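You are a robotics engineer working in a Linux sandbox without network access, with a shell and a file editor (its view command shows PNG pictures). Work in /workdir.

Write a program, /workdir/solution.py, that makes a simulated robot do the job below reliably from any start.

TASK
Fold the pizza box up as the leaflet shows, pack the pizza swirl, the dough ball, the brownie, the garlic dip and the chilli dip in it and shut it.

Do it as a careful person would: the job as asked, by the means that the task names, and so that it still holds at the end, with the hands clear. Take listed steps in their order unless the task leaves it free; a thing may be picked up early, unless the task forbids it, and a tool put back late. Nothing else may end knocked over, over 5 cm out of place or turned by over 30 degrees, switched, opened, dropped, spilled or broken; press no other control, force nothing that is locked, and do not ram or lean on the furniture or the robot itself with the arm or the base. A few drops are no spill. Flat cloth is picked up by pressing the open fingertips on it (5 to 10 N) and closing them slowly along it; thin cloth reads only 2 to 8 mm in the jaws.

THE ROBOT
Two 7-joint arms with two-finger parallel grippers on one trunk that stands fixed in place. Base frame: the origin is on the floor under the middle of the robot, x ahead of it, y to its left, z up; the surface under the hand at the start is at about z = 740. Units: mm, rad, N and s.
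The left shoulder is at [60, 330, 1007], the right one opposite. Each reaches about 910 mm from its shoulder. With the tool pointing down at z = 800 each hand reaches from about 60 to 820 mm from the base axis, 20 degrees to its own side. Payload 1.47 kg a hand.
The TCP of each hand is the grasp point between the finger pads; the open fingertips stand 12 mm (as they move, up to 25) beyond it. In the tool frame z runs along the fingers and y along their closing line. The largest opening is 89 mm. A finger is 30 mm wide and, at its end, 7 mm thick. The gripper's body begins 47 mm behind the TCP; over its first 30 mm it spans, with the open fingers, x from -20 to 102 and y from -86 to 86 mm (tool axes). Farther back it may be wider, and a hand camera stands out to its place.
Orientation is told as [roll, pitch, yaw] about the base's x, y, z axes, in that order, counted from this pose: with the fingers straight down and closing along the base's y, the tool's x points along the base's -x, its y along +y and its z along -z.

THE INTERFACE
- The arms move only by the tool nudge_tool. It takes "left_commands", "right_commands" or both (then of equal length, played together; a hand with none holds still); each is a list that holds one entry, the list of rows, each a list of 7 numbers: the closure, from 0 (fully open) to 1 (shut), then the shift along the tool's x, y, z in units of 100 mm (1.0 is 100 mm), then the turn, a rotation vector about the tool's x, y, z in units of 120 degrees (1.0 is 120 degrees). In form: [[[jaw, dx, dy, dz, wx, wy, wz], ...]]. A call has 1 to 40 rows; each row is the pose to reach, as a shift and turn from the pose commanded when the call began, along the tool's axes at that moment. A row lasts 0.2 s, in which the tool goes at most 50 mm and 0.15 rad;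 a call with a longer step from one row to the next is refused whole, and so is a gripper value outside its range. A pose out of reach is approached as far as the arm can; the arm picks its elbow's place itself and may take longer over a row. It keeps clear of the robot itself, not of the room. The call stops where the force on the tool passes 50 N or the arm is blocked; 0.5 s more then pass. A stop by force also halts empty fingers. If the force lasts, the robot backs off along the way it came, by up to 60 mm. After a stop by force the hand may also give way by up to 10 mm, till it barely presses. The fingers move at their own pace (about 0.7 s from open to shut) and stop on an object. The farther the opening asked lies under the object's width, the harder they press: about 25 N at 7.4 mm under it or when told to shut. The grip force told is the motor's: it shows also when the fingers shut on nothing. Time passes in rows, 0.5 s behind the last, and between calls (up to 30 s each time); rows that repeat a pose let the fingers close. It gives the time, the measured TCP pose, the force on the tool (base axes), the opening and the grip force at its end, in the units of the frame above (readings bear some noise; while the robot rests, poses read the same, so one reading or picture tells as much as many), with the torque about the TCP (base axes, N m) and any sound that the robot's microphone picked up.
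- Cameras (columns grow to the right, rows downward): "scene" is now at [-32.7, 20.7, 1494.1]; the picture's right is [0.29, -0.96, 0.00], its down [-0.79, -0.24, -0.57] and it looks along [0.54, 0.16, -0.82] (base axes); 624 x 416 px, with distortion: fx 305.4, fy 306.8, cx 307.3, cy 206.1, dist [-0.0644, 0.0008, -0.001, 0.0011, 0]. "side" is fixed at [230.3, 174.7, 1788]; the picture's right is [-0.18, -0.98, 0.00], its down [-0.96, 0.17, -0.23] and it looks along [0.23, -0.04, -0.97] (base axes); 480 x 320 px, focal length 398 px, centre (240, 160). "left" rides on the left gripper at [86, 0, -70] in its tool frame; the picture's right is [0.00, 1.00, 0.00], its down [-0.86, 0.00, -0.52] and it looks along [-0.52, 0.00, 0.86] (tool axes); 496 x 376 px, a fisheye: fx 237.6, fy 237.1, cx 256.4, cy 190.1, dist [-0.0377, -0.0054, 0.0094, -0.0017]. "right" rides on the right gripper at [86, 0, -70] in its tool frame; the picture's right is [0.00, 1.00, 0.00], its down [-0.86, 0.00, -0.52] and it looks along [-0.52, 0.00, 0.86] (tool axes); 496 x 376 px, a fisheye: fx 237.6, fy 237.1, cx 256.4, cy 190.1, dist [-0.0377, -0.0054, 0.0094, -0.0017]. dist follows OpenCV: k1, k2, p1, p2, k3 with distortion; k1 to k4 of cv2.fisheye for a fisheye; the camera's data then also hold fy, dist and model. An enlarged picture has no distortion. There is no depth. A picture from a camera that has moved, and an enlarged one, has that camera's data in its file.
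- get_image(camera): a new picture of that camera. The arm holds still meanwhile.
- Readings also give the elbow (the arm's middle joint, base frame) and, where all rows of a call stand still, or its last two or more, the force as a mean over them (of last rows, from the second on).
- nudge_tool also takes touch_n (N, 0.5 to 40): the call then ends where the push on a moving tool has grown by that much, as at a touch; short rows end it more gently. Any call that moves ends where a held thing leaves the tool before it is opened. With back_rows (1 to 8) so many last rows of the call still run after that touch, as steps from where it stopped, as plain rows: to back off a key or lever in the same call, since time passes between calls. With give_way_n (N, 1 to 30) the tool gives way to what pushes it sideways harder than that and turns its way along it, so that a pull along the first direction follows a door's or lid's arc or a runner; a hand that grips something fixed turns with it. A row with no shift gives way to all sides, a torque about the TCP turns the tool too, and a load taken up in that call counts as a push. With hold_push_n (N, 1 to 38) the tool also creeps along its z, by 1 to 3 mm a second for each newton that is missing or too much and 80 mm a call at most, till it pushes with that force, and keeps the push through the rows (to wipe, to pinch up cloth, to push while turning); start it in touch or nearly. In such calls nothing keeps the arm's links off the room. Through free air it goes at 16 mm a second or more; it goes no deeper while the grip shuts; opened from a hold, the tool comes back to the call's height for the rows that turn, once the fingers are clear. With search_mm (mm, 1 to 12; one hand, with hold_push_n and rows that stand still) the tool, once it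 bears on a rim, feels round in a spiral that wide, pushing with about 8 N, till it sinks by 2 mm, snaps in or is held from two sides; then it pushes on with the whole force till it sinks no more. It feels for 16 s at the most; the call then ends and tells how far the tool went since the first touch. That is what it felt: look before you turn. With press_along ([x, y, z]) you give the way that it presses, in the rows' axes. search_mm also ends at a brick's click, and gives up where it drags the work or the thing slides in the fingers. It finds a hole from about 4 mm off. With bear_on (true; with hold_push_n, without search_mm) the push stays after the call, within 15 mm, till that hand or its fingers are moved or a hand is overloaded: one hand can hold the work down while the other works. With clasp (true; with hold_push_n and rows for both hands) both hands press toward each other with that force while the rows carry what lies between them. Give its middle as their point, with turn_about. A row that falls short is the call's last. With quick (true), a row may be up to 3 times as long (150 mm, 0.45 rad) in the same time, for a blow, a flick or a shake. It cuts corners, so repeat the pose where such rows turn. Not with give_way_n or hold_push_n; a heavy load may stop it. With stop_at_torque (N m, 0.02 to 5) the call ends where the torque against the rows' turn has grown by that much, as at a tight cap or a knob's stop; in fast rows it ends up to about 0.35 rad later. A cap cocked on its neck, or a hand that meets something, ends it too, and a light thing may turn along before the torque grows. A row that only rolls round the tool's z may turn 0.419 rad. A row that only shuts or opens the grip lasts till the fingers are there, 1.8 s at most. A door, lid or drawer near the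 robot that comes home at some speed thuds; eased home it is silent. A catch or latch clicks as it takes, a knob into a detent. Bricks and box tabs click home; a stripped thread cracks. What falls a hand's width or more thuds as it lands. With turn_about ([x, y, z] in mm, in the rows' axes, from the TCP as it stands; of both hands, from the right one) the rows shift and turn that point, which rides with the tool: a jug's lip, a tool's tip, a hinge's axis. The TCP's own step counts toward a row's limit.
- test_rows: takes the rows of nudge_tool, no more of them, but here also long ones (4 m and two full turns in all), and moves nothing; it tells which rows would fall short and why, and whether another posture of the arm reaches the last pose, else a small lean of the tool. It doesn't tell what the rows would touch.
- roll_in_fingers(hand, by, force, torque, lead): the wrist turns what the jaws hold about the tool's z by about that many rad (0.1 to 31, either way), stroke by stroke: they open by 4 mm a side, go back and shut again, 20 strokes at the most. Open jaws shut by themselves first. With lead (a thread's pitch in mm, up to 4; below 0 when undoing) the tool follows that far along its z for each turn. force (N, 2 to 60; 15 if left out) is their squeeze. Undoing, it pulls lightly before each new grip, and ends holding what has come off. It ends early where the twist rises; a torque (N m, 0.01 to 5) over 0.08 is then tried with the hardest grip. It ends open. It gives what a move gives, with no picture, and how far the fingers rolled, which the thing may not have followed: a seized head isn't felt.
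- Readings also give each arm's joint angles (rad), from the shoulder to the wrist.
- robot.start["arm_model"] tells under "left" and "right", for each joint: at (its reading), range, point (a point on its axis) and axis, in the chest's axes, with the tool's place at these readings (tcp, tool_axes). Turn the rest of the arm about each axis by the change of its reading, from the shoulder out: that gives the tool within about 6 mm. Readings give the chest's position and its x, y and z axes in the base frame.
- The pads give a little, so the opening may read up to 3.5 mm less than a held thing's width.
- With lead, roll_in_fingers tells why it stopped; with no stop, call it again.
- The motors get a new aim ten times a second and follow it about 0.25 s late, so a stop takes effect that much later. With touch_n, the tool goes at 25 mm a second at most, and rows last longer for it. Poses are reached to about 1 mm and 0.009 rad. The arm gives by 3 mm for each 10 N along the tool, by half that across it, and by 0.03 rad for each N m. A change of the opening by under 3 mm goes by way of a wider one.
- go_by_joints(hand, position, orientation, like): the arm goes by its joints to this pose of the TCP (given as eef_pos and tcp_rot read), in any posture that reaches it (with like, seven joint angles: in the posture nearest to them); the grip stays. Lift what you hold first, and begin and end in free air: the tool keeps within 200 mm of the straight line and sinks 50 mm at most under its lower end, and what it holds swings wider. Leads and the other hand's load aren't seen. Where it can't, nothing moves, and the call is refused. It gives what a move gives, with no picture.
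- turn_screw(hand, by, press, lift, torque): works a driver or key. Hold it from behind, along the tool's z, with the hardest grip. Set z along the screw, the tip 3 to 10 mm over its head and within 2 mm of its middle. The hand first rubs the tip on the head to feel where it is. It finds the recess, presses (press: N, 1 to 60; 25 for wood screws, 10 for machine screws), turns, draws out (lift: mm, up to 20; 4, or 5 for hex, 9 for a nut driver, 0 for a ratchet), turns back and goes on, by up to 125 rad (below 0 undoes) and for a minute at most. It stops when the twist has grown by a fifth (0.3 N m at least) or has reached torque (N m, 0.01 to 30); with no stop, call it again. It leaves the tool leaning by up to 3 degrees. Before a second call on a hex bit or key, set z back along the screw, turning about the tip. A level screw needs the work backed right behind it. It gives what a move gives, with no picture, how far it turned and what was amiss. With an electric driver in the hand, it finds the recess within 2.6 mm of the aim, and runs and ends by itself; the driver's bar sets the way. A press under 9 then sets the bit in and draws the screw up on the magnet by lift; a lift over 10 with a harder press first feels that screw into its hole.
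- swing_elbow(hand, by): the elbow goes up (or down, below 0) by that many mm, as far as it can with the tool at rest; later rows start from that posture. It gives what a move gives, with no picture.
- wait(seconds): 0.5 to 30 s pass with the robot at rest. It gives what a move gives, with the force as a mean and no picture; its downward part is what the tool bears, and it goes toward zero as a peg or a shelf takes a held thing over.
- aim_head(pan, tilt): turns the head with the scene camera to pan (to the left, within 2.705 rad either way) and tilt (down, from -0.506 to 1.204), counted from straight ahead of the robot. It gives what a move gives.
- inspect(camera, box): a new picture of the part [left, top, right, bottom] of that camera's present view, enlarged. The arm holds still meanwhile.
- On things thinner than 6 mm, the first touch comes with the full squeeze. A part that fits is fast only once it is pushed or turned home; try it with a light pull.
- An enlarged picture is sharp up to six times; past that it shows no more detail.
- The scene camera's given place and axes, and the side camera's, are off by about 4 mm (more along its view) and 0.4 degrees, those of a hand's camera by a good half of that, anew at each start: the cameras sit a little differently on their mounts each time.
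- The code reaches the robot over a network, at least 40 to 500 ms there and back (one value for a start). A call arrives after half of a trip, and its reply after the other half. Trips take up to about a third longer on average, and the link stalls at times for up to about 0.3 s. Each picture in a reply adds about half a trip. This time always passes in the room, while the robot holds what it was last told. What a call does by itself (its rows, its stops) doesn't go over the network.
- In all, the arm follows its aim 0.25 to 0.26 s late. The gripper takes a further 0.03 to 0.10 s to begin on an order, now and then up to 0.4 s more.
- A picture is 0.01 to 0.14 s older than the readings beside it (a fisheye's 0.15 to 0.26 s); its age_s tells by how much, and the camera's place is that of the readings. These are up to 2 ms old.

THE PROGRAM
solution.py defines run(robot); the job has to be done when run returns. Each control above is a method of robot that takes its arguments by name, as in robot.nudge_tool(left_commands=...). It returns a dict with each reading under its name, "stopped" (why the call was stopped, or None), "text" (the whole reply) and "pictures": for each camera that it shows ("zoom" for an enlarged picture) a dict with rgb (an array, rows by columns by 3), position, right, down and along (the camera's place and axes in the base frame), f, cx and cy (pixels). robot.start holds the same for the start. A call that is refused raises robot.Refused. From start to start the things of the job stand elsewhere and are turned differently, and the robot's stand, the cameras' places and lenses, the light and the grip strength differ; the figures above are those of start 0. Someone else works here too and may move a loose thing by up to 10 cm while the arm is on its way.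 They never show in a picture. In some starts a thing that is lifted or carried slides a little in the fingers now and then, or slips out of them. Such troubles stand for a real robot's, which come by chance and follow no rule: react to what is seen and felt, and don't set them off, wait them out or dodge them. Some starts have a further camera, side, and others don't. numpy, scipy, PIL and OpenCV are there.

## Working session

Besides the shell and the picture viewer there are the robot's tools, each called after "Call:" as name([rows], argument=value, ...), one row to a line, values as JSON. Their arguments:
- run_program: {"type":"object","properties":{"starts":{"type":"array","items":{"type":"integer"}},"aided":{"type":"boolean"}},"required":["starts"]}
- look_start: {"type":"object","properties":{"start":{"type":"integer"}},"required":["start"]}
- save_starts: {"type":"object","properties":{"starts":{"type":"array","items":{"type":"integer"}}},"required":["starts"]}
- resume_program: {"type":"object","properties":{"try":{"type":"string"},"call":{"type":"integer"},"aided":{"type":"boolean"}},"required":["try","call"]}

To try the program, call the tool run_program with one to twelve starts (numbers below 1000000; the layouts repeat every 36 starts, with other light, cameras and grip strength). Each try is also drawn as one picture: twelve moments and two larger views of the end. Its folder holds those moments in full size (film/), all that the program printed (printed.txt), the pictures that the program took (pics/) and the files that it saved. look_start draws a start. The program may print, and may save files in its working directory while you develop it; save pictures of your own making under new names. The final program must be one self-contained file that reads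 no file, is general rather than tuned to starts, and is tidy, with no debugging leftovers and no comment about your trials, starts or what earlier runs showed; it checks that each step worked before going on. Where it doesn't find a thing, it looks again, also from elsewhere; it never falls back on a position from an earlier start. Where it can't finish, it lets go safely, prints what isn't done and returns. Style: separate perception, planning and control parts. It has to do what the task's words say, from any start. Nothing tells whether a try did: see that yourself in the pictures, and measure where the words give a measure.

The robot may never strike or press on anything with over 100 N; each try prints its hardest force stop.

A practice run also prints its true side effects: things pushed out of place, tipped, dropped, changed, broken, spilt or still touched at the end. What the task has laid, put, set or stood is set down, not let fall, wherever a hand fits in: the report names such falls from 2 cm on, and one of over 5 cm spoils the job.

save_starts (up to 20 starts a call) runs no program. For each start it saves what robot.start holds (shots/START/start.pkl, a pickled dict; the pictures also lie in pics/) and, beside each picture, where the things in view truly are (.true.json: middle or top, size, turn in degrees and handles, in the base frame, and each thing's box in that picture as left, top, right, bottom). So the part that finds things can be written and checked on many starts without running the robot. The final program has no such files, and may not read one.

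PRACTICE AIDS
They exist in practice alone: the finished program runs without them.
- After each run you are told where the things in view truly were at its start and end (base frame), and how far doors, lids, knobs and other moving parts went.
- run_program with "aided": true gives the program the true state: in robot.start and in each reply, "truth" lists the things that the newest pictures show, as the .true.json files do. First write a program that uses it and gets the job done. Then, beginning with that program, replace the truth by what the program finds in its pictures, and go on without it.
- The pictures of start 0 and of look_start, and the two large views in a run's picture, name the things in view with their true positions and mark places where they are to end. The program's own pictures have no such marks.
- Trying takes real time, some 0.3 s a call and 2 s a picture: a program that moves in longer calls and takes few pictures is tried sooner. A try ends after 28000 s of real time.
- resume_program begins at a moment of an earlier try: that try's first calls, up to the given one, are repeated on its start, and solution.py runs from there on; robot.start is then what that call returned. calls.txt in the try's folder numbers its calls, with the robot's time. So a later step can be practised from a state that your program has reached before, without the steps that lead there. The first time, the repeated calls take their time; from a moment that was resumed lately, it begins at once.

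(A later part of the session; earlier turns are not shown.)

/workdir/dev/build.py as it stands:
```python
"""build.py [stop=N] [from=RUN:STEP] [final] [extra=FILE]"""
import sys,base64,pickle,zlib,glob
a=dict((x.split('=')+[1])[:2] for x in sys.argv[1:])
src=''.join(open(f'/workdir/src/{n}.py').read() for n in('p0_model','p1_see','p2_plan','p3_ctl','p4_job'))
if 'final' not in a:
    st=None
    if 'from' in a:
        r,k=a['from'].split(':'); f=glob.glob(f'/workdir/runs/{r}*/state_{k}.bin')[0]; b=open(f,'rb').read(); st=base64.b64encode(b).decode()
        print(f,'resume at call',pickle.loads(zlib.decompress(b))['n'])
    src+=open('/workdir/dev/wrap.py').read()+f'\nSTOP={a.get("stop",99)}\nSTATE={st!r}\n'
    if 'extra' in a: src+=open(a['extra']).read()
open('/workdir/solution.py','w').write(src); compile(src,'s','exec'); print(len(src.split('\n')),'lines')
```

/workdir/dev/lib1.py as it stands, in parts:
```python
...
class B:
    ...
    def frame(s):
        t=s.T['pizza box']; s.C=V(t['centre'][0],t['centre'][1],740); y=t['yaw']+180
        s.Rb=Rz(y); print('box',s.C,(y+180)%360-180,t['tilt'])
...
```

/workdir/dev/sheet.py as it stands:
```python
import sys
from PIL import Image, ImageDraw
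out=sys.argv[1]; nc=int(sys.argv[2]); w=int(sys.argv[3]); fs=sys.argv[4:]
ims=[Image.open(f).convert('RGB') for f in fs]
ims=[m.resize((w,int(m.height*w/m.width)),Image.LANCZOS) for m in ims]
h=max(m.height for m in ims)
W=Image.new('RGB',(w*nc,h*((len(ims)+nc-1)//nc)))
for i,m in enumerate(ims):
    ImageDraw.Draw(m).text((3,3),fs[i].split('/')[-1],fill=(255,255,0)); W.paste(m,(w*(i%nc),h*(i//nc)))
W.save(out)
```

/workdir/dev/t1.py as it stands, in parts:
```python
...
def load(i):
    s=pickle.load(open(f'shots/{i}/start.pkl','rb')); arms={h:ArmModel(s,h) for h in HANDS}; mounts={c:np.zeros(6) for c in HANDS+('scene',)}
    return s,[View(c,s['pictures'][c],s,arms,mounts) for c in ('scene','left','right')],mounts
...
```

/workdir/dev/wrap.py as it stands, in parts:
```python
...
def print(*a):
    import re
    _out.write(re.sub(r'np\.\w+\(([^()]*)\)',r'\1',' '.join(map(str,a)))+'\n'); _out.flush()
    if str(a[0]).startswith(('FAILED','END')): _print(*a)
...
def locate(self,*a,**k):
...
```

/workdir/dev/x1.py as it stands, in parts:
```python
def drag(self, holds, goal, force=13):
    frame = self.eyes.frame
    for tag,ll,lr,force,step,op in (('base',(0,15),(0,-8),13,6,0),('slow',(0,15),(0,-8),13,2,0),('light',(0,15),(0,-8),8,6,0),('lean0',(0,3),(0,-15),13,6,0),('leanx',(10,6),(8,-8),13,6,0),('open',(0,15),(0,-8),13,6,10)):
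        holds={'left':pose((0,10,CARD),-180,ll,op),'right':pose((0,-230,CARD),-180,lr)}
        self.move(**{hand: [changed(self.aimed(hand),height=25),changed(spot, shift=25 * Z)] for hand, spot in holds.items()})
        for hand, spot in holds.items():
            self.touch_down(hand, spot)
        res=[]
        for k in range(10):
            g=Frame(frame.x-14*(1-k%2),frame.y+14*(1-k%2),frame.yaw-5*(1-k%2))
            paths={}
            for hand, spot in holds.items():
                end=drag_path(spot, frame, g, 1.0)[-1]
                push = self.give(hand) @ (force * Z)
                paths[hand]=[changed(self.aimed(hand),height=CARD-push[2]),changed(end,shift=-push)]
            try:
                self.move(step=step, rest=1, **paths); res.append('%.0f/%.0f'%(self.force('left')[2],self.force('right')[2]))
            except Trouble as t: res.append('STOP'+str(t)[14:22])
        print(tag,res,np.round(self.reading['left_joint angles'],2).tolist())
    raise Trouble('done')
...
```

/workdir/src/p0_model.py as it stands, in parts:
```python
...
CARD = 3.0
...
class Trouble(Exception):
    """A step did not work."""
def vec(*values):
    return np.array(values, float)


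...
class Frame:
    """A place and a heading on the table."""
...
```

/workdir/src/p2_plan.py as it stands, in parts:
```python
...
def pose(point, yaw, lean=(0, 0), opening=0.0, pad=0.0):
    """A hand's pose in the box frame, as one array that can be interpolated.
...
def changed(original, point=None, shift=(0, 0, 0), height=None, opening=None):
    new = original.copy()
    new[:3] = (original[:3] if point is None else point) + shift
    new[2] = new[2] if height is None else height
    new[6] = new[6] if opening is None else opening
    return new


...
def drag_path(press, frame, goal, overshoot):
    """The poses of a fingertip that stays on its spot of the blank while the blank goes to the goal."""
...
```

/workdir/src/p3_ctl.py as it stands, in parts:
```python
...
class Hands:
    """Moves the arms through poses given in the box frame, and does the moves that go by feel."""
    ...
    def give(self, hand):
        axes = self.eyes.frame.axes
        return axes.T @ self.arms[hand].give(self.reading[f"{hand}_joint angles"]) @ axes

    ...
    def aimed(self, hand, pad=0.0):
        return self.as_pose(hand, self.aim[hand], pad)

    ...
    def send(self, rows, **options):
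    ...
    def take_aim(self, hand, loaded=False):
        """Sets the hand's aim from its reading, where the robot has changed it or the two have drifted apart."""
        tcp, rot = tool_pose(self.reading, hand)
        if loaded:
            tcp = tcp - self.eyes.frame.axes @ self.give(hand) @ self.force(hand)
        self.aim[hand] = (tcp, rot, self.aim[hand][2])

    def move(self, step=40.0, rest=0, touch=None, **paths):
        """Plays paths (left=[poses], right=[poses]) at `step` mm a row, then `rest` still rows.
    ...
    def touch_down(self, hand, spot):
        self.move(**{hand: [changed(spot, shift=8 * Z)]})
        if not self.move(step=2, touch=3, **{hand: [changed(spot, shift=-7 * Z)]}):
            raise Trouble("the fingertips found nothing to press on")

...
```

```bash
cd /workdir; cut -c1-260 runs/053_start21/out.txt; grep -v '^  *!' runs/053_start21/calls_log.txt | cut -c1-170 | sed -n 5,40p
```

```text
== 1 slide the blank to where the tray can be folded (call 17, t=21, real 0)
  look#20 t=21 [411.  178.7  22.6] moved [-0.4 -0.2  0. ]
base ['STOP 6 (left', '17/19', '12/7', 'STOP 8 (righ', '16/17', 'STOP 5 (left', '15/17', 'STOP 5 (righ', '14/13', 'STOP 6 (left'] [0.22, 0.04, 0.14, 2.73, 0.8, 0.28, -0.05]
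slow ['10/11', '16/8', '10/11', 'STOP 10 (lef', '4/22', 'STOP 11 (rig', '13/13', 'STOP 18 (lef', '12/13', '20/8'] [0.23, 0.07, 0.16, 2.71, 0.76, 0.24, 0.05]
light ['8/8', 'STOP 6 (left', '10/8', '15/12', '9/8', 'STOP 8 (left', '9/8', '17/11', '9/9', '16/11'] [0.23, 0.07, 0.16, 2.71, 0.77, 0.24, 0.05]
lean0 ['9/10', '11/15', '10/11', '16/12', '12/11', '14/16', '11/11', 'STOP 6 (left', '11/13', '16/19'] [0.23, 0.09, 0.14, 2.64, 0.06, 0.37, 0.71]
leanx ['14/12', '16/17', '13/14', '17/17', '15/11', '18/18', '15/14', '18/20', '13/14', '20/17'] [0.18, 0.14, 0.13, 2.54, 0.32, 0.55, 0.42]
open ['10/12', '15/18', '13/11', '19/16', '12/13', 'STOP 7 (left', '14/11', '22/18', '14/13', '21/20'] [0.2, 0.06, 0.19, 2.72, 0.76, 0.24, 0.06]
FAILED call 110 Trouble('done') @ <lambda>:1155 > slide_box:1217 > drag:1599 
23 t=35 slide_box>drag>touch_down | L n8 [ 1.3 10.8  4.1] y-180 l[ 0. 15.] w0.3 F[-0.6  0.2  1.7]
24 t=36 slide_box>drag>touch_down | R n1 [  -0.1 -230.5   11.1] y-180 l[ 0. -8.] w0.0 F[-0.4  0.1 -0.1]
25 t=38 slide_box>drag>touch_down | R n8 [   1.3 -230.     4.5] y-180 l[ 0. -8.] w0.0 F[-0.  -0.3  0. ]
26 t=40 slide_box>drag | L n10 [-0.4 16.2  3.8] y-182 l[ 0. 15.] w0.3 F[-0.8  4.4  7.5] | R n10 [  -4.9 -225.7    4. ] y-182 l[-1. -8.] w0.0 F[ 0.1 -0.4  2.8]
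27 t=42 slide_box>drag | L n4 [ 0.4 11.2  3.5] y-180 l[-1. 16.] w0.3 F[ 1.5  5.6 16.7] | R n4 [  -2.3 -229.5    3.2] y-180 l[-1. -8.] w0.0 F[-3.7  0.  18.7]
28 t=44 slide_box>drag | L n8 [-6.6 25.2  2.8] y-185 l[ 1. 16.] w0.4 F[ 1.4 -1.1 12.3] | R n8 [ -25.5 -214.     3.4] y-185 l[-1. -8.] w0.0 F[ 2.8 -1.1  7.1]
29 t=46 slide_box>drag | L n8 [-0.5 14.6  3.9] y-181 l[-0. 15.] w0.0 F[-0.3  0.4  2.4] | R n8 [  -7.4 -226.1    3.8] y-181 l[-0. -8.] w0.0 F[-0.8 -1.2  3.2]
30 t=50 slide_box>drag | L n8 [-5.9 28.3  2.9] y-185 l[ 1. 15.] w0.3 F[ 0.4 -1.5 15.7] | R n8 [ -26.9 -212.     3.1] y-185 l[-1. -8.] w0.0 F[-0.8 -3.  17.1]
31 t=51 slide_box>drag | L n8 [-5.  26.1  3.9] y-183 l[ 1. 15.] w0.0 F[-2.   0.8  4.2] | R n8 [ -21.  -215.     3.8] y-183 l[-1. -8.] w0.0 F[ 0.1 -0.4  1.5]
32 t=53 slide_box>drag | L n5 [-5.7 28.1  2.9] y-185 l[ 1. 15.] w0.0 F[ 1.4 -0.4 14.7] | R n5 [ -25.5 -212.2    3.2] y-185 l[-1. -8.] w0.0 F[ 1.  -4.  16.6]
33 t=55 slide_box>drag | L n8 [-3.8 24.   3.9] y-183 l[ 0. 15.] w0.0 F[-0.9  0.9  4.1] | R n8 [ -19.4 -215.     3.9] y-183 l[-1. -8.] w0.0 F[-1.3 -0.8  2.2]
34 t=57 slide_box>drag | L n6 [-4.9 26.5  2.9] y-185 l[ 1. 15.] w0.4 F[ 1.  -1.8 14.4] | R n6 [ -24.6 -213.1    3.2] y-185 l[-2. -8.] w0.0 F[ 3.5 -3.6 13.1]
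35 t=59 slide_box>drag | L n8 [-3.3 23.1  3.6] y-183 l[ 1. 15.] w0.1 F[-1.3 -0.8  4.1] | R n8 [ -16.8 -217.5    3.5] y-182 l[-0. -8.] w0.0 F[ 0.1 -0.5  2.5]
36 t=60 slide_box>drag | L n2 [-0.7  9.5 27.6] y-180 l[-0. 15.] w0.1 F[0.4 0.3 0.6] | R n2 [   0.1 -229.5   28. ] y-180 l[ 0. -8.] w0.0 F[ 0.1 -0.4 -0.4]
37 t=61 slide_box>drag>touch_down | L n1 [ 0.7 10.4 11.1] y-180 l[-0. 15.] w0.1 F[ 0.6 -0.2 -0.4]
38 t=63 slide_box>drag>touch_down | L n8 [-0.4 10.4  4.4] y-180 l[-0. 15.] w0.1 F[-1.1  0.  -0.2]
39 t=64 slide_box>drag>touch_down | R n1 [  -0.1 -229.4   10.9] y-180 l[ 0. -8.] w0.0 F[-0.8 -0.1 -0.6]
40 t=66 slide_box>drag>touch_down | R n8 [   1.3 -229.9    4. ] y-180 l[ 0. -8.] w0.0 F[-0.3 -0.3  1.1]
41 t=72 slide_box>drag | L n25 [-6.6 26.8  2.9] y-185 l[ 1. 15.] w0.4 F[ 0.3 -3.3 10.3] | R n25 [ -27.2 -214.     3. ] y-185 l[-1. -8.] w0.0 F[ 3.  -2.8 11.2]
42 t=77 slide_box>drag | L n19 [-1.  13.2  3.5] y-180 l[-1. 15.] w0.0 F[-1.9  5.4 15.5] | R n19 [  -4.1 -228.5    3.4] y-180 l[-0. -8.] w0.0 F[-0.5  0.6  7.8]
43 t=82 slide_box>drag | L n19 [-7.3 27.3  2.8] y-185 l[ 1. 15.] w0.3 F[-0.6 -3.1 10.1] | R n19 [ -26.4 -213.8    3.5] y-185 l[-2. -8.] w0.0 F[ 3.1 -2.1 10.9]
44 t=84 slide_box>drag | L n19 [-4.8 23.2  4.3] y-183 l[ 1. 15.] w0.0 F[-0.7  0.7  3.2] | R n19 [ -19.4 -218.9    3.6] y-183 l[-1. -8.] w0.0 F[ 0.5 -0.2  3.1]
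45 t=88 slide_box>drag | L n14 [-6.1 26.2  3.1] y-185 l[ 1. 16.] w0.6 F[ 3.9 -2.5  4.5] | R n14 [ -27.  -213.5    3.5] y-185 l[-1. -8.] w0.0 F[-2.9 -4.5 22.3]
46 t=91 slide_box>drag | L n19 [-4.  23.   4.1] y-182 l[ 0. 15.] w0.1 F[-0.3 -1.3  3.1] | R n19 [ -18.8 -218.4    3.5] y-183 l[-1. -8.] w0.0 F[ 0.2 -0.4  2.3]
47 t=95 slide_box>drag | L n13 [-5.5 27.1  2.9] y-185 l[ 1. 15.] w0.5 F[ 3.  -3.5 13. ] | R n13 [ -25.7 -214.1    3.2] y-185 l[-2. -8.] w0.0 F[ 3.1 -2.7 13.4]
48 t=99 slide_box>drag | L n19 [-1.7 16.7  4.2] y-181 l[-0. 15.] w0.0 F[-1.1  0.7  3.6] | R n19 [  -6.6 -225.9    3.8] y-180 l[ 0. -8.] w0.0 F[-0.8 -0.8  3.1]
49 t=104 slide_box>drag | L n21 [-5.1 25.8  2.8] y-185 l[ 1. 16.] w0.6 F[ 1.8 -3.4 12.4] | R n21 [ -24.3 -214.1    3.2] y-185 l[-2. -8.] w0.0 F[ 3.9 -3.1 13.2]
50 t=109 slide_box>drag | L n19 [ 0.4 13.7  3.4] y-180 l[-0. 15.] w0.0 F[-0.8  7.3 19.8] | R n19 [  -2.6 -227.8    3.3] y-180 l[-0. -8.] w0.0 F[-1.3  1.6  7.6]
51 t=110 slide_box>drag | L n2 [ 1.   8.3 27.4] y-180 l[-0. 15.] w0.0 F[0.7 0.4 0.9] | R n2 [   0.7 -229.1   26.7] y-180 l[ 0. -8.] w0.0 F[-0.4  0.1  0.5]
52 t=111 slide_box>drag>touch_down | L n1 [-0.5 10.2 10.8] y-180 l[-0. 15.] w0.0 F[-0.7  0.2 -0.3]
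53 t=113 slide_box>drag>touch_down | L n8 [-0.  11.4  4.5] y-180 l[-0. 15.] w0.0 F[ 0.5 -0.3  0.7]
54 t=114 slide_box>drag>touch_down | R n1 [   0.3 -229.8   11.5] y-180 l[ 0. -8.] w0.0 F[ 0.2 -0.2  1.1]
55 t=116 slide_box>drag>touch_down | R n8 [   0.6 -229.8    3.8] y-180 l[ 0. -8.] w0.0 F[-0.9 -0.5  0.8]
56 t=119 slide_box>drag | L n8 [-6.3 27.8  3.2] y-185 l[ 1. 15.] w0.0 F[ 0.1 -0.9  7.7] | R n8 [ -26.2 -214.2    3.2] y-185 l[-2. -8.] w0.0 F[ 2.7 -2.7  7.8]
57 t=121 slide_box>drag | L n8 [-4.4 20.9  4.1] y-183 l[ 0. 15.] w0.0 F[ 0.1 -0.7  2.8] | R n8 [ -17.3 -220.6    4.1] y-182 l[-1. -8.] w0.0 F[0.6 1.1 1.6]
58 t=122 slide_box>drag | L n5 [-6.1 26.8  3.1] y-185 l[ 1. 15.] w0.0 F[-0.5 -1.1 10.4] | R n5 [ -23.6 -214.3    3.2] y-185 l[-1. -8.] w0.0 F[ 2.2 -3.1  7.8]
```

```bash
cd /workdir; python - <<'E'
s=open('dev/x1.py').read()
a=s.index("(('base'"); b=s.index(":\n        holds=")
s=s[:a]+"(('a',(10,6),(8,-8),13,6,0),('b',(-8,12),(-8,-10),13,6,0),('c',(4,15),(4,-8),13,6,0),('d',(15,0),(15,0),13,6,0),('e',(14,14),(14,-14),20,6,0),('f',(10,6),(8,-8),13,6,0))"+s[b:]
s=s.replace("range(10)","range(16)").replace("for hand, spot in holds.items():\n            self.touch_down","self.eyes.locate(); frame=self.eyes.frame\n        self.move(**{hand: [changed(spot, shift=25 * Z)] for hand, spot in holds.items()})\n        for hand, spot in holds.items():\n            self.touch_down")
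open('dev/x1.py','w').write(s)
E
python dev/build.py from=051_start21:1 stop=2 extra=dev/x1.py
```

```text
/workdir/runs/051_start21/state_1.bin resume at call 16
1603 lines
```

Call:
resume_program(try="051_start21", call=16, aided=true)

```text
start 21: the program ran to its end; ended at 296 s after 157 calls; force stops 45, the hardest at 50 N; side effects: red towel was pushed out of place; pizza box is still touched; pizza box lid is still touched; picture: runs/054_start21/film.png
truly, at the start (base frame, mm): pizza box middle [412.0, 179.0, 741.0], turned -158.0 degrees; pizza swirl middle [345.0, 471.0, 761.0], turned 104.0 degrees; pizza box inside top [413.0, 177.0, 743.0], turned -158.0 degrees; dough ball middle [437.0, 494.0, 764.0], turned 144.0 degrees; brownie middle [529.0, 518.0, 760.0], turned 112.0 degrees; garlic dip middle [371.0, 558.0, 762.0], turned -76.0 degrees; chilli dip middle [464.0, 582.0, 762.0], turned -56.0 degrees; pizza box back wall middle [459.0, 65.0, 742.0], turned to 0.0 degrees (shut 90.0, open 0.0); pizza box left back ear middle [568.0, 111.0, 741.0], turned to 0.0 degrees (shut 90.0, open 0.0); pizza box right back ear middle [350.0, 20.0, 741.0], turned to 0.0 degrees (shut 90.0, open 0.0); pizza box lid middle [505.0, -44.0, 742.0], turned to 0.5 degrees (shut 90.0, open 0.0); white serving board middle [427.0, 533.0, 745.0], turned -76.0 degrees; pizza box left side middle [521.0, 224.0, 741.0], turned to 0.0 degrees (shut 90.0, open 0.0); pizza box left lid wing middle [606.0, -6.0, 742.0], turned to -0.0 degrees (shut 90.0, open 0.0); pizza box right side middle [303.0, 134.0, 741.0], turned to 0.0 degrees (shut 90.0, open 0.0); pizza box right lid wing middle [406.0, -89.0, 742.0], turned to -0.0 degrees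 (shut 90.0, open 0.0)
truly, at the end (base frame, mm): pizza box middle [434.0, 210.0, 741.0], turned -141.0 degrees; pizza swirl middle [345.0, 471.0, 761.0], turned 104.0 degrees; pizza box inside top [435.0, 209.0, 743.0], turned -141.0 degrees; dough ball middle [437.0, 494.0, 764.0], turned 144.0 degrees; brownie middle [529.0, 518.0, 760.0], turned 112.0 degrees; garlic dip middle [371.0, 558.0, 762.0], turned -76.0 degrees; chilli dip middle [464.0, 582.0, 762.0], turned -56.0 degrees; pizza box lid middle [584.0, 22.0, 742.0], turned to 0.2 degrees (shut 90.0, open 0.0); pizza box right lid wing middle [502.0, -48.0, 742.0], turned to 1.2 degrees (shut 90.0, open 0.0); pizza box front wall middle [357.0, 307.0, 742.0], turned to 0.3 degrees (shut 90.0, open 0.0); pizza box back wall middle [511.0, 114.0, 741.0], turned to -0.0 degrees (shut 90.0, open 0.0); pizza box right side middle [341.0, 137.0, 742.0], turned to 0.6 degrees (shut 90.0, open 0.0); pizza box left side middle [526.0, 284.0, 742.0], turned to 0.9 degrees (shut 90.0, open 0.0); pizza box lid flap middle [655.0, -67.0, 743.0], turned to 1.9 degrees (shut 90.0, open 0.0); pizza box left lid wing middle [671.0, 87.0, 742.0], turned to 0.8 degrees (shut 90.0, open 0.0); pizza box wall top middle [338.0, 330.0, 742.0], turned to -0.0 degrees (shut 90.0, open 0.0)
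truly, parts that move: pizza box back wall turns from 90 (shut) to 0 (open) degrees: 0 at the start, 0 to 0 on the way, -0 at the end; pizza box left back ear turns from 90 (shut) to 0 (open) degrees: 0 at the start, 0 to 0 on the way, 0 at the end; pizza box right back ear turns from 90 (shut) to 0 (open) degrees: 0 at the start, 0 to 0.6 on the way, 0.4 at the end; pizza box lid turns from 90 (shut) to 0 (open) degrees: 0.5 at the start, 0 to 0.5 on the way, 0.2 at the end; pizza box left side turns from 90 (shut) to 0 (open) degrees: 0 at the start, 0 to 1.4 on the way, 0.9 at the end; pizza box left lid wing turns from 90 (shut) to 0 (open) degrees: -0 at the start, -0.2 to 1.4 on the way, 0.8 at the end; pizza box right side turns from 90 (shut) to 0 (open) degrees: 0 at the start, 0 to 0.8 on the way, 0.6 at the end; pizza box right lid wing turns from 90 (shut) to 0 (open) degrees: -0 at the start, -0 to 1.3 on the way, 1.2 at the end
FAILED call 170 Trouble('done') @ <lambda>:1155 > slide_box:1217 > drag:1601 Fs=1 k3=2 Fw=1 Nw=1
```

```bash
cd /workdir; cut -c1-300 runs/054_start21/out.txt
```

```text
== 1 slide the blank to where the tray can be folded (call 17, t=21, real 0)
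  look#20 t=21 [411.  178.7  22.6] moved [-0.4 -0.2  0. ] err [-1.  -0.3  0.6] tilt 0 
  look#24 t=32 [411.  178.5  22.6] moved [ 0.1 -0.2 -0. ] err [-1.  -0.5  0.6] tilt 0 
a ['STOP 6 (left', '15/4', 'STOP 8 (left', '19/30', 'STOP 6 (left', '17/9', 'STOP 8 (left', '18/34', 'STOP 7 (left', '17/6', 'STOP 5 (left', '18/32', '14/30', 'STOP 5 (left', '14/12', 'STOP 6 (righ'] [0.22, 0.12, 0.08, 2.56, 0.33, 0.55, 0.36]
  look#49 t=75 [416.9 181.8  30.8] moved [5.8 3.2 8.2] err [-1.1 -0.2 -0.2] tilt 0 Fs=1 k3=2 Fw=1 Nw=1
b ['STOP 5 (left', '16/26', 'STOP 4 (righ', '17/32', 'STOP 8 (righ', 'STOP 4 (righ', '14/21', 'STOP 8 (left', 'STOP 6 (left', '18/25', 'STOP 6 (left', '17/24', 'STOP 5 (righ', '20/28', '16/23', 'STOP 7 (left'] [0.27, 0.04, 0.15, 2.82, 0.3, 0.02, 0.63]
  look#74 t=117 [424.6 187.6  36. ] moved [7.7 5.8 5.2] err [-1.4 -0.4  0. ] tilt 0 Fs=1 Ns=1 k3=2 Nw=1
c ['STOP 5 (left', '18/7', 'STOP 6 (left', '15/20', '15/21', 'STOP 5 (left', '14/9', 'STOP 5 (righ', '18/21', 'STOP 6 (left', '14/20', 'STOP 5 (left', '14/19', '22/20', 'STOP 8 (righ', '19/18'] [0.28, 0.09, 0.08, 2.68, 0.79, 0.26, 0.24]
  look#99 t=160 [433.9 187.8  40.3] moved [9.3 0.2 4.3] err [-1.1 -0.2  0.3] tilt 0 k3=2 Nw=1
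d ['15/22', 'STOP 4 (righ', '17/19', '23/23', 'STOP 5 (righ', '24/24', 'STOP 5 (righ', 'STOP 3 (left', 'STOP 9 (righ', '22/24', 'STOP 5 (left', '22/23', 'STOP 5 (left', '20/25', '16/16', 'STOP 5 (left'] [0.24, 0.21, -0.0, 2.41, 0.31, 0.7, 0.65]
  look#124 t=203 [431.7 194.3  39.5] moved [-2.2  6.5 -0.9] err [-1.3  0.3  0.5] tilt 0 Fs=1 k3=2 Fw=1 Nw=1
e ['STOP 10 (rig', '28/29', 'STOP 5 (righ', '29/26', 'STOP 5 (left', '28/24', 'STOP 7 (righ', '28/30', '24/22', 'STOP 8 (left', 'STOP 9 (righ', '31/29', 'STOP 6 (righ', '27/29', 'STOP 7 (left', 'STOP 8 (righ'] [0.16, 0.13, 0.04, 2.56, 0.72, 0.51, 0.21]
  look#149 t=249 [435.9 197.4  39.4] moved [ 4.2  3.1 -0.1] err [-1.1 -0.6  0.4] tilt 0 Fs=1 k3=2 Fw=1 Nw=1
f ['13/20', '19/19', '14/13', '18/18', '15/22', '20/16', 'STOP 5 (left', '17/21', '17/22', 'STOP 5 (left', '16/18', '20/19', 'STOP 6 (righ', '19/19', '14/22', 'STOP 5 (left'] [0.19, 0.13, 0.04, 2.55, 0.39, 0.52, 0.51]
FAILED call 170 Trouble('done') @ <lambda>:1155 > slide_box:1217 > drag:1601 Fs=1 k3=2 Fw=1 Nw=1
```

```bash
cd /workdir; python - <<'E'
import pickle,zlib,numpy as np
for s in (3,6,13,21,27,32,-1,12,17,18,24,31,34):
    if s<0: print(); continue
    st=pickle.loads(zlib.decompress(open(f'runs/051_start{s}/state_1.bin','rb').read()))
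    T=pickle.load(open(f'runs/051_start{s}/looks.pkl','rb'))[-1]['truth']
    print(s,st['room']['edge'],round(st['room']['slope'],2),np.round(st['frame']),[k for k,v in T.items() if 'now' not in v and not any(w in k for w in('dip','pizza','dough','brown','inside'))])
E
python dev/sheet.py v.png 4 400 $(for s in 3 6 13 21 27 32 12 17 18 24 31 34; do ls runs/051_start$s/pics/*scene.png | head -1; done)
```

```text
3 188.0 0.0 [368. 184.   4.] ['white serving board']
6 184.0 0.0 [329. 257.  -1.] ['white serving board']
13 188.0 -0.01 [413.  51. -13.] ['white serving board']
21 240.0 0.0 [411. 179.  23.] ['white serving board']
27 288.0 0.0 [468. 181.  25.] ['white serving board']
32 192.0 0.0 [483. 163.  -3.] ['white serving board']

12 336.0 0.0 [509. 206. -36.] ['white serving board', 'leaflet', 'yellow cloth', 'red-striped towel']
17 234.0 -0.02 [371. 189.  15.] ['leaflet']
18 340.0 0.0 [478. 171.   8.] ['leaflet']
24 336.0 0.0 [484. 168.  -3.] ['leaflet', 'white serving board', 'yellow cloth', 'red-striped towel']
31 188.0 0.0 [373. 210.  -1.] ['white serving board', 'leaflet']
34 288.0 0.0 [551. 252. -24.] ['white serving board', 'leaflet', 'yellow cloth', 'red-striped towel']
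```

View /workdir/v.png

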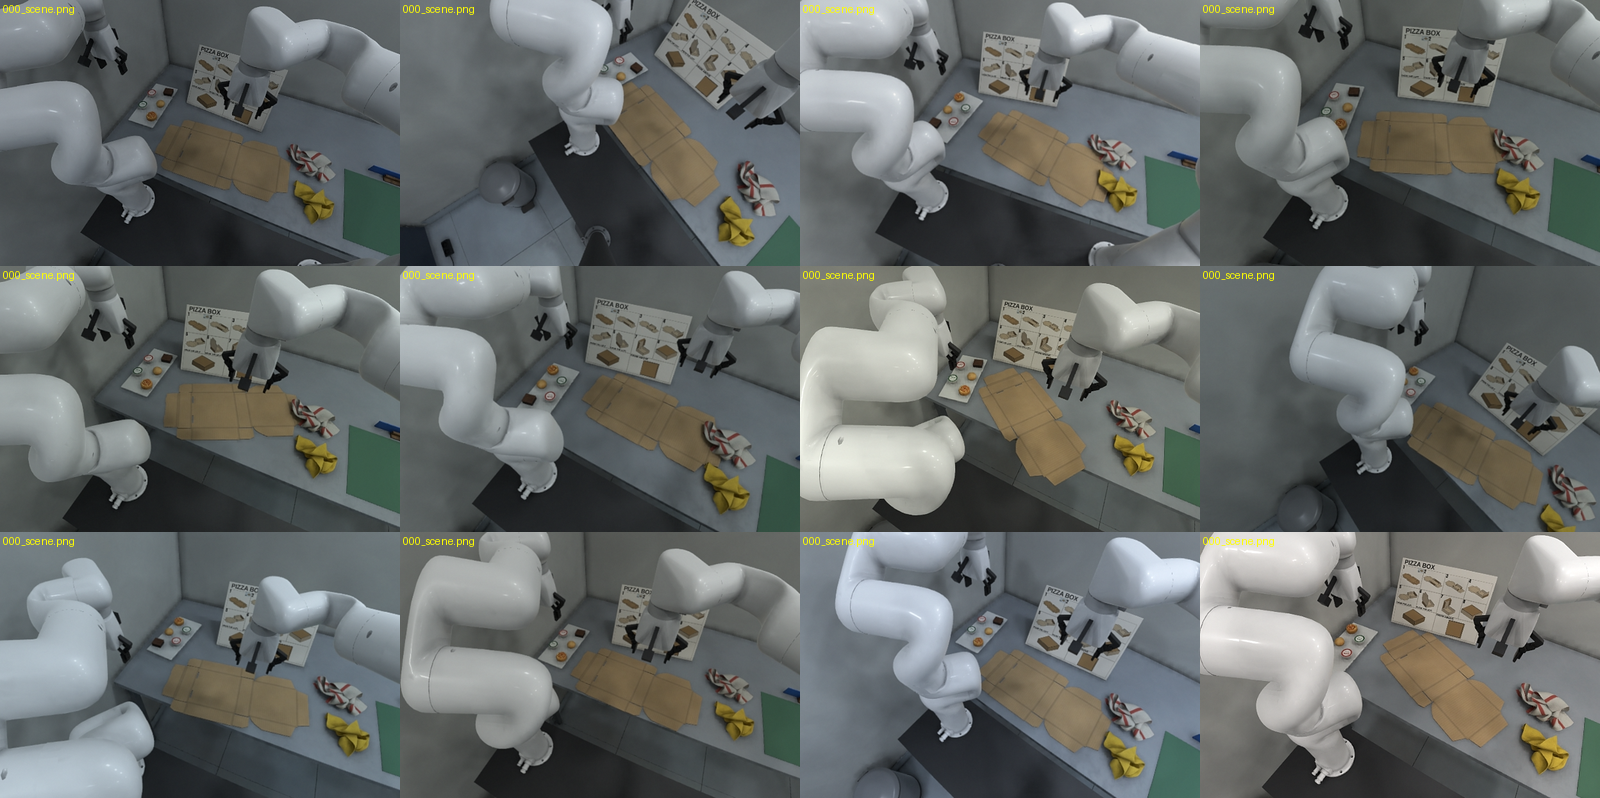

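```bash
cd /workdir; ls runs/051_start6/pics | tail -8; python dev/sheet.py v.png 3 520 $(for s in 3 6 17; do ls runs/051_start$s/pics/*right.png | tail -1; done) $(for s in 3 6 17; do ls runs/051_start$s/pics/*scene.png | tail -1; done); tail -8 runs/051_start17/calls_log.txt | cut -c1-260
```

```text
021_right.json
021_right.png
030_scene.json
030_scene.png
031_left.json
031_left.png
032_right.json
032_right.png
59 t=95 fold_sides>hold>hold_down | R n6 [-48.2   0.1   7.3] y-0 l[-19.  -1.] w0.0 F[ 0.9 -0.2 30.7] 
  look#61 t=95 [412.9 175.9  -0.7] moved [ 0.4 -0.  -0. ] err [ 0.9 -1.1  0.3] tilt 0 
62 t=98 fold_sides>fold>lift>lift_edge>travel | L n5 [132.    0.7  11.1] y-90 l[6. 0.] w39.8 F[0.4 0.4 0.5] | R(still) n0 [-48.6   0.1   7.3] y-0 l[-19.  -1.] w0.0 F[ 0.8 -1.4 30.4] 
63 t=100 fold_sides>fold>lift>lift_edge | L n6 [130.2   0.5   2.8] y-90 l[6. 0.] w40.0 F[-0.2  0.1  3.1] | R(still) n0 [-48.6   0.1   7.3] y-0 l[-19.  -1.] w0.0 F[ 0.4  0.1 30.2] 
64 t=103 fold_sides>fold>lift>lift_edge>push | L n12 [121.9  -0.8   1.8] y-90 l[4. 0.] w42.3 F[11.4  2.1  9.4] | R(still) n0 [-48.6   0.1   7.3] y-0 l[-19.  -1.] w0.0 F[ 0.8 -1.1 31.4] 
65 t=104 fold_sides>fold>lift>lift_edge>push | L n6 [120.   -1.1   3.2] y-90 l[ 7. -0.] w39.5 F[-0.6 -0.8 -0.1] | R(still) n0 [-50.3  -0.    7.7] y0 l[-18.  -1.] w0.0 F[0.5 1.1 1.2] 
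      ! stopped in row 3 (right hand): the force on the tool passed its limit at 50 N (the readings are from after the stop); the commanded pose is now the measured one
69 t=107 withdraw>let_go | R n7 [-48.3   8.8  39.1] y-0 l[-18.  -1.] w0.0 F[ 0.3 -0.3 -0.2] 
```

View /workdir/v.png

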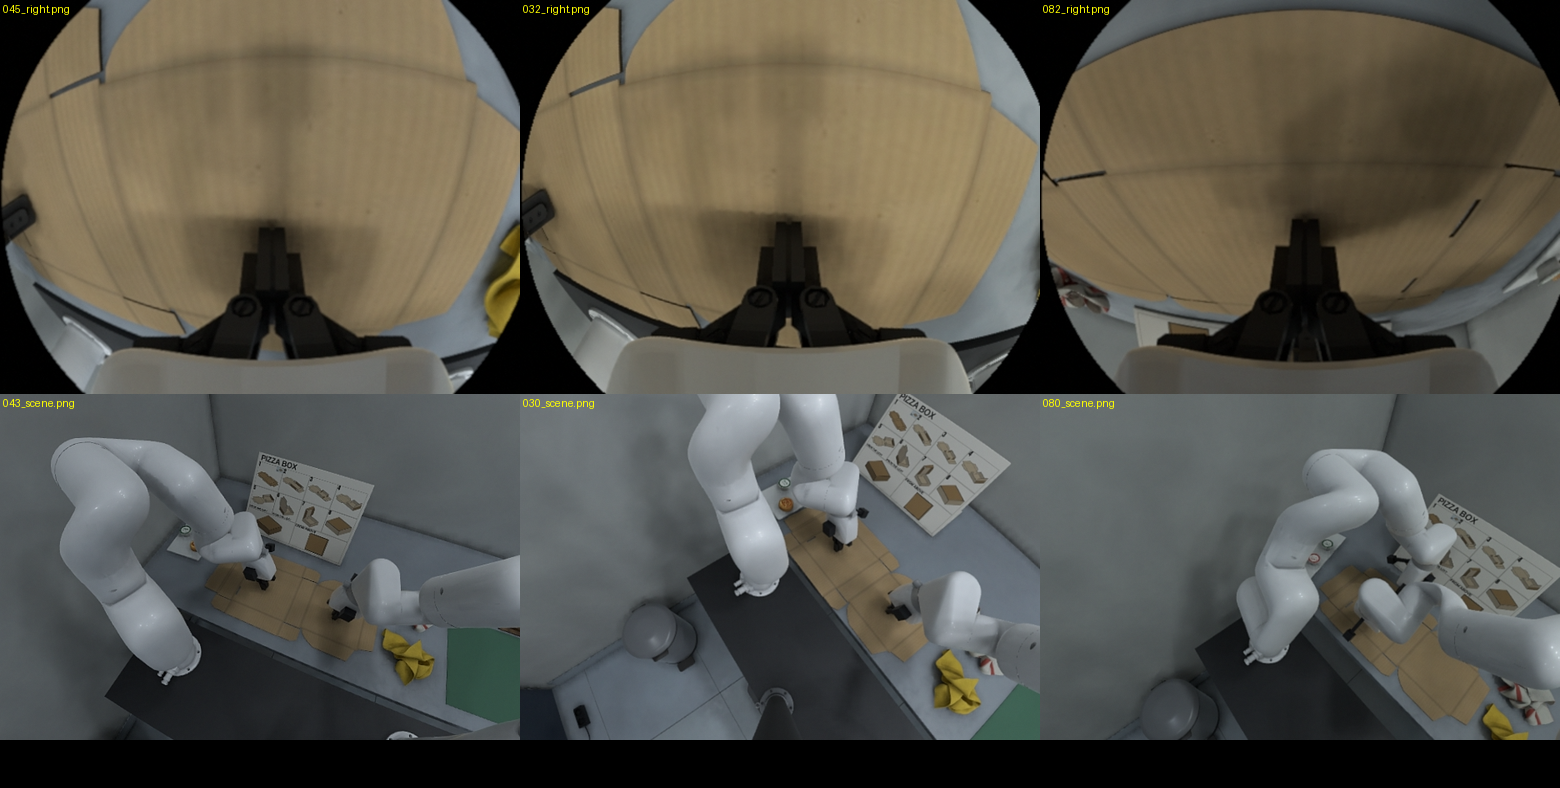

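```bash
cd /workdir; cat > dev/x1.py <<'E'

def drag(self, holds, goal, force=13):
    H=('left','right')
    for tag,hs,force,step,op,hp in (('Lonly',H[:1],13,6,0,0),('Ronly',H[1:],13,6,0,0),('hp8',H,8,6,0,1),('hp4',H,4,6,0,1),('open',H,10,6,60,0),('fast',H,13,25,0,0),('5N',H,5,6,0,0)):
        holds={'left':pose((0,10,CARD),-180,(0,15*(op==0)),op),'right':pose((0,-230,CARD),-180,(0,-8*(op==0)),op)}
        self.move(**{hand: [changed(self.aimed(hand),height=25),changed(spot, shift=25 * Z)] for hand, spot in holds.items()})
        self.eyes.locate(()); frame=self.eyes.frame
        holds={h:holds[h] for h in hs}
        for hand, spot in holds.items():
            self.touch_down(hand, spot)
        res=[]
        for k in range(10):
            g=Frame(frame.x-14*(1-k%2),frame.y+14*(1-k%2),frame.yaw-5*(1-k%2)*(len(hs)-1))
            paths={}
            for hand, spot in holds.items():
                end=drag_path(spot, frame, g, 1.0)[-1]
                push = self.give(hand) @ (force * Z)
                paths[hand]=[changed(self.aimed(hand),height=CARD-push[2]),changed(end,shift=-push)]
            try:
                if hp:
                    for h in hs: self.take_aim(h,loaded=True)
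                    rows=self.rows({h:[changed(p[1],height=self.aimed(h)[2])] for h,p in paths.items()},step)
                    st=self.send(rows+rows[-1:],hold_push_n=force)
                    if st: raise Trouble(st)
                else: self.move(step=step, rest=1, **paths)
                res.append('/'.join('%.0f(%.0f)'%(self.force(h)[2],np.hypot(*self.force(h)[:2])) for h in hs))
            except Trouble as t: res.append('STOP'+str(t)[14:20])
        for h in hs: self.take_aim(h)
        print(tag,' '.join(res))
    raise Trouble('done')
Hands.drag=drag
E
python dev/build.py from=051_start21:1 stop=2 extra=dev/x1.py
```

```text
/workdir/runs/051_start21/state_1.bin resume at call 16
1610 lines
```

Call:
resume_program(try="051_start21", call=16, aided=true)

```text
start 21: the program ran to its end; ended at 231 s after 118 calls; force stops 25, the hardest at 50 N; side effects: pizza box is still touched; pizza box lid is still touched; picture: runs/055_start21/film.png
truly, at the start (base frame, mm): pizza box middle [412.0, 179.0, 741.0], turned -158.0 degrees; pizza swirl middle [345.0, 471.0, 761.0], turned 104.0 degrees; pizza box inside top [413.0, 177.0, 743.0], turned -158.0 degrees; dough ball middle [437.0, 494.0, 764.0], turned 144.0 degrees; brownie middle [529.0, 518.0, 760.0], turned 112.0 degrees; garlic dip middle [371.0, 558.0, 762.0], turned -76.0 degrees; chilli dip middle [464.0, 582.0, 762.0], turned -56.0 degrees; pizza box back wall middle [459.0, 65.0, 742.0], turned to 0.0 degrees (shut 90.0, open 0.0); pizza box left back ear middle [568.0, 111.0, 741.0], turned to 0.0 degrees (shut 90.0, open 0.0); pizza box right back ear middle [350.0, 20.0, 741.0], turned to 0.0 degrees (shut 90.0, open 0.0); pizza box lid middle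 [505.0, -44.0, 742.0], turned to 0.5 degrees (shut 90.0, open 0.0); white serving board middle [427.0, 533.0, 745.0], turned -76.0 degrees; pizza box left side middle [521.0, 224.0, 741.0], turned to 0.0 degrees (shut 90.0, open 0.0); pizza box left lid wing middle [606.0, -6.0, 742.0], turned to -0.0 degrees (shut 90.0, open 0.0); pizza box right side middle [303.0, 134.0, 741.0], turned to 0.0 degrees (shut 90.0, open 0.0); pizza box right lid wing middle [406.0, -89.0, 742.0], turned to -0.0 degrees (shut 90.0, open 0.0)
truly, at the end (base frame, mm): pizza box middle [487.0, 157.0, 741.0], turned -149.0 degrees; pizza swirl middle [345.0, 471.0, 761.0], turned 104.0 degrees; pizza box inside top [488.0, 156.0, 743.0], turned -149.0 degrees; dough ball middle [437.0, 494.0, 764.0], turned 144.0 degrees; brownie middle [529.0, 518.0, 760.0], turned 112.0 degrees; garlic dip middle [371.0, 558.0, 762.0], turned -76.0 degrees; chilli dip middle [464.0, 582.0, 762.0], turned -56.0 degrees; pizza box lid middle [612.0, -49.0, 742.0], turned to 0.5 degrees (shut 90.0, open 0.0); pizza box right lid wing middle [521.0, -108.0, 743.0], turned to 1.1 degrees (shut 90.0, open 0.0); pizza box front wall middle [424.0, 263.0, 742.0], turned to 0.0 degrees (shut 90.0, open 0.0); pizza box back wall middle [551.0, 52.0, 741.0], turned to -0.0 degrees (shut 90.0, open 0.0); pizza box right side middle [386.0, 96.0, 742.0], turned to 0.6 degrees (shut 90.0, open 0.0); pizza box left lid wing middle [706.0, 3.0, 743.0], turned to 0.7 degrees (shut 90.0, open 0.0); pizza box wall top middle [409.0, 289.0, 742.0], turned to -0.0 degrees (shut 90.0, open 0.0); pizza box left side middle [589.0, 218.0, 742.0], turned to 0.8 degrees (shut 90.0, open 0.0); pizza box lid flap middle [670.0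, -147.0, 743.0], turned to 0.6 degrees (shut 90.0, open 0.0)
truly, parts that move: pizza box back wall turns from 90 (shut) to 0 (open) degrees: 0 at the start, -0.1 to 0.2 on the way, -0 at the end; pizza box left back ear turns from 90 (shut) to 0 (open) degrees: 0 at the start, 0 to 0 on the way, 0 at the end; pizza box right back ear turns from 90 (shut) to 0 (open) degrees: 0 at the start, 0 to 0.5 on the way, 0.5 at the end; pizza box lid turns from 90 (shut) to 0 (open) degrees: 0.5 at the start, 0 to 1.5 on the way, 0.5 at the end; pizza box left side turns from 90 (shut) to 0 (open) degrees: 0 at the start, 0 to 1.2 on the way, 0.8 at the end; pizza box left lid wing turns from 90 (shut) to 0 (open) degrees: -0 at the start, -0.3 to 1.4 on the way, 0.7 at the end; pizza box right side turns from 90 (shut) to 0 (open) degrees: 0 at the start, 0 to 1.3 on the way, 0.6 at the end; pizza box right lid wing turns from 90 (shut) to 0 (open) degrees: -0 at the start, -0 to 1.4 on the way, 1.1 at the end
FAILED call 131 Trouble('done') @ <lambda>:1155 > slide_box:1217 > drag:1608 Fs=1 Nw=1
```

```bash
cd /workdir; cut -c1-300 runs/055_start21/out.txt
```

```text
== 1 slide the blank to where the tray can be folded (call 17, t=21, real 0)
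  look#20 t=21 [411.  178.7  22.6] moved [-0.4 -0.2  0. ] err [-1.  -0.3  0.6] tilt 0 
  look#22 t=32 [411.  178.5  22.6] moved [ 0.  -0.3 -0. ] err [-1.  -0.5  0.6] tilt 0 
Lonly 10(3) STOP 6 (le 16(1) STOP 5 (le 14(2) STOP 6 (le 14(5) STOP 6 (le 15(6) STOP 6 (le
  look#36 t=59 [417.5 173.5  23.4] moved [ 6.6 -4.9  0.9] err [-1.5 -0.5  0.4] tilt 0 
Ronly 10(3) 22(5) 7(3) 16(3) 12(5) 13(5) 12(3) 13(4) STOP 6 (ri 16(6)
  look#50 t=84 [410.9 177.1  24.2] moved [-6.7  3.5  0.8] err [-1.1  0.1  0.2] tilt 0 k2=1 k3=1 Fw=1 Nw=1
hp8 STOP 5 (le 5(2)/8(4) 11(2)/7(2) STOP 4 (le 8(1)/6(2) STOP 6 (le 7(2)/8(3) STOP 7 (le STOP 3 (le 3(2)/9(3)
  look#66 t=110 [416.  187.1  27.5] moved [ 5.1 10.   3.3] err [-16.   30.1   0.5] tilt 0 Fs=1 k3=1 Fw=1 Nw=1
hp4 6(1)/4(2) 2(1)/2(1) 5(2)/3(1) -0(0)/4(2) 6(2)/3(1) 1(1)/5(2) 6(2)/3(1) 3(1)/4(3) 5(2)/4(2) -0(1)/4(2)
  look#83 t=142 [476.1 148.1  31.7] moved [ 60.1 -39.    4.2] err [ 0.1  1.1 -0.3] tilt 0 k3=1 Fw=1 Nw=1
open 7(3)/10(4) 11(4)/11(5) 11(3)/10(4) STOP 8 (le 11(2)/10(4) STOP 5 (le 8(4)/10(4) 14(7)/13(7) 11(2)/10(4) STOP 7 (le
  look#101 t=179 [484.2 145.4  33.3] moved [ 8.1 -2.8  1.6] err [-0.8  0.4  0.3] tilt 0 Nw=1
fast STOP 4 (le 11(2)/16(3) STOP 4 (le 10(3)/16(6) 10(4)/13(6) STOP 4 (le STOP 4 (le STOP 3 (le 13(4)/13(6) 14(7)/18(11)
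  look#117 t=203 [487.4 149.9  32.6] moved [ 3.2  4.6 -0.7] err [-0.6 -0.1  0.6] tilt 0 Fs=1 Ns=1 Nw=1
5N STOP 6 (le STOP 3 (le STOP 4 (le 7(3)/8(3) 7(2)/6(2) STOP 5 (le 10(2)/7(4) STOP 6 (le 7(3)/8(3) STOP 4 (le
FAILED call 131 Trouble('done') @ <lambda>:1155 > slide_box:1217 > drag:1608 Fs=1 Nw=1
```

```bash
cd /workdir; cat > dev/x1.py <<'E'

def drag(self, holds, goal, force=13):
    hand='left'
    for tag,pt,force,yaw,lean in (('air',(0,10,6),0,-180,(0,15)),('table',(-150,200,0),8,-180,(0,15)),('table2',(170,-10,0),8,-180,(0,0)),('floor2',(50,50,3),8,-180,(0,15)),('floor3',(-50,-50,3),8,-180,(0,15)),('fwall',(0,120,3),8,-180,(0,15)),('lid',(0,-200,3),8,-180,(0,0)),('floor',(0,10,3),8,-90,(0,0))):
        spot=pose(pt,yaw,lean)
        self.move(left=[changed(self.aimed(hand),height=35)],right=[pose((0,-450,150),-180)])
        self.eyes.locate(()); frame=self.eyes.frame
        self.move(left=[changed(spot, height=35)])
        try:
            if force: self.touch_down(hand, spot)
        except Trouble: print(tag,'nothing'); continue
        res=[]
        for k in range(10):
            end=changed(spot,shift=vec(-7,18,0)*(1-k%2))
            push = self.give(hand) @ (force * Z)
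            try:
                self.move(step=6, rest=1, left=[changed(self.aimed(hand),height=pt[2]-push[2]),changed(end,shift=-push)])
                res.append('%.0f(%.0f)'%(self.force(hand)[2],np.hypot(*self.force(hand)[:2])))
            except Trouble as t: res.append('STOP'+str(t)[14:17])
        self.take_aim(hand)
        print(tag,' '.join(res))
    raise Trouble('done')
Hands.drag=drag
E
python dev/build.py from=051_start21:1 stop=2 extra=dev/x1.py
```

```text
/workdir/runs/051_start21/state_1.bin resume at call 16
1602 lines
```

Call:
resume_program(try="051_start21", call=16, aided=true)

```text
start 21: the program ran to its end; ended at 63 s after 23 calls; force stops 0; side effects: none; picture: runs/056_start21/film.png
truly, at the start (base frame, mm): pizza box middle [412.0, 179.0, 741.0], turned -158.0 degrees; pizza swirl middle [345.0, 471.0, 761.0], turned 104.0 degrees; pizza box inside top [413.0, 177.0, 743.0], turned -158.0 degrees; dough ball middle [437.0, 494.0, 764.0], turned 144.0 degrees; brownie middle [529.0, 518.0, 760.0], turned 112.0 degrees; garlic dip middle [371.0, 558.0, 762.0], turned -76.0 degrees; chilli dip middle [464.0, 582.0, 762.0], turned -56.0 degrees; pizza box back wall middle [459.0, 65.0, 742.0], turned to 0.0 degrees (shut 90.0, open 0.0); pizza box left back ear middle [568.0, 111.0, 741.0], turned to 0.0 degrees (shut 90.0, open 0.0); pizza box right back ear middle [350.0, 20.0, 741.0], turned to 0.0 degrees (shut 90.0, open 0.0); pizza box lid middle [505.0, -44.0, 742.0], turned to 0.5 degrees (shut 90.0, open 0.0); white serving board middle [427.0, 533.0, 745.0], turned -76.0 degrees; pizza box left side middle [521.0, 224.0, 741.0], turned to 0.0 degrees (shut 90.0, open 0.0); pizza box left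 lid wing middle [606.0, -6.0, 742.0], turned to -0.0 degrees (shut 90.0, open 0.0); pizza box right side middle [303.0, 134.0, 741.0], turned to 0.0 degrees (shut 90.0, open 0.0); pizza box right lid wing middle [406.0, -89.0, 742.0], turned to -0.0 degrees (shut 90.0, open 0.0)
truly, at the end (base frame, mm): pizza box middle [412.0, 179.0, 741.0], turned -158.0 degrees; pizza swirl middle [345.0, 471.0, 761.0], turned 104.0 degrees; pizza box inside top [413.0, 177.0, 743.0], turned -158.0 degrees; dough ball middle [437.0, 494.0, 764.0], turned 144.0 degrees; brownie middle [529.0, 518.0, 760.0], turned 112.0 degrees; garlic dip middle [371.0, 558.0, 762.0], turned -76.0 degrees; chilli dip middle [464.0, 582.0, 762.0], turned -56.0 degrees; pizza box right front ear middle [256.0, 247.0, 742.0], turned to 0.0 degrees (shut 90.0, open 0.0); pizza box front wall middle [365.0, 293.0, 742.0], turned to 0.0 degrees (shut 90.0, open 0.0); pizza box wall top middle [354.0, 320.0, 742.0], turned to -0.0 degrees (shut 90.0, open 0.0); pizza box inner wall middle [342.0, 347.0, 742.0], turned to -0.0 degrees (shut 90.0, open 0.0); pizza box right side middle [303.0, 133.0, 742.0], turned to 0.0 degrees (shut 90.0, open 0.0); red-striped towel middle [540.0, -220.0, 759.0]; pizza box lid flap middle [548.0, -149.0, 743.0], turned to 0.0 degrees (shut 90.0, open 0.0); pizza box left front ear middle [474.0, 337.0, 742.0], turned to 0.0 degrees (shut 90.0, open 0.0); pizza box left side middle [521.0, 224.0, 742.0], turned to 0.0 degrees (shut 90.0, open 0.0)
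truly, parts that move: pizza box back wall turns from 90 (shut) to 0 (open) degrees: 0 at the start, 0 to 0 on the way, 0 at the end; pizza box left back ear turns from 90 (shut) to 0 (open) degrees: 0 at the start, 0 to 0 on the way, 0 at the end; pizza box right back ear turns from 90 (shut) to 0 (open) degrees: 0 at the start, 0 to 0 on the way, 0 at the end; pizza box lid turns from 90 (shut) to 0 (open) degrees: 0.5 at the start, 0.5 to 0.5 on the way, 0.5 at the end; pizza box left side turns from 90 (shut) to 0 (open) degrees: 0 at the start, 0 to 0 on the way, 0 at the end; pizza box left lid wing turns from 90 (shut) to 0 (open) degrees: -0 at the start, -0 to -0 on the way, -0 at the end; pizza box right side turns from 90 (shut) to 0 (open) degrees: 0 at the start, 0 to 0 on the way, 0 at the end; pizza box right lid wing turns from 90 (shut) to 0 (open) degrees: -0 at the start, -0 to -0 on the way, -0 at the end
FAILED call 36 Trouble("left hand out of reach, approached as far as the arm can: row 4 (row 4: the arm would meet the robot's body; short by 11.0 mm and 0.0 rad)") @ <lambda>:1155 > slide_box:1217 > drag:1586 > move:1013 > check_arrival:1023
```

```bash
cd /workdir; cut -c1-200 runs/056_start21/out.txt
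```

```text
== 1 slide the blank to where the tray can be folded (call 17, t=21, real 0)
  look#20 t=21 [411.  178.7  22.6] moved [-0.4 -0.2  0. ] err [-1.  -0.3  0.6] tilt 0 
  look#22 t=31 [411.  178.4  22.6] moved [ 0.1 -0.3 -0. ] err [-1.  -0.6  0.6] tilt 0 
air 0(0) 0(0) 0(0) -0(1) -0(1) -0(1) 0(1) 1(1) 0(1) 0(1)
  look#35 t=59 [411.1 178.3  22.6] moved [ 0.1 -0.1  0. ] err [-0.9 -0.7  0.6] tilt 0 
   !! 36 slide_box>drag left hand out of reach, approached as far as the arm can: row 4 (row 4: the arm would meet the robot's body; short by 11.0 mm and 0.0 rad)
FAILED call 36 Trouble("left hand out of reach, approached as far as the arm can: row 4 (row 4: the arm would meet the robot's body; short by 11.0 mm and 0.0 rad)") @ <lambda>:1155 > slide_box:1217 > 
```

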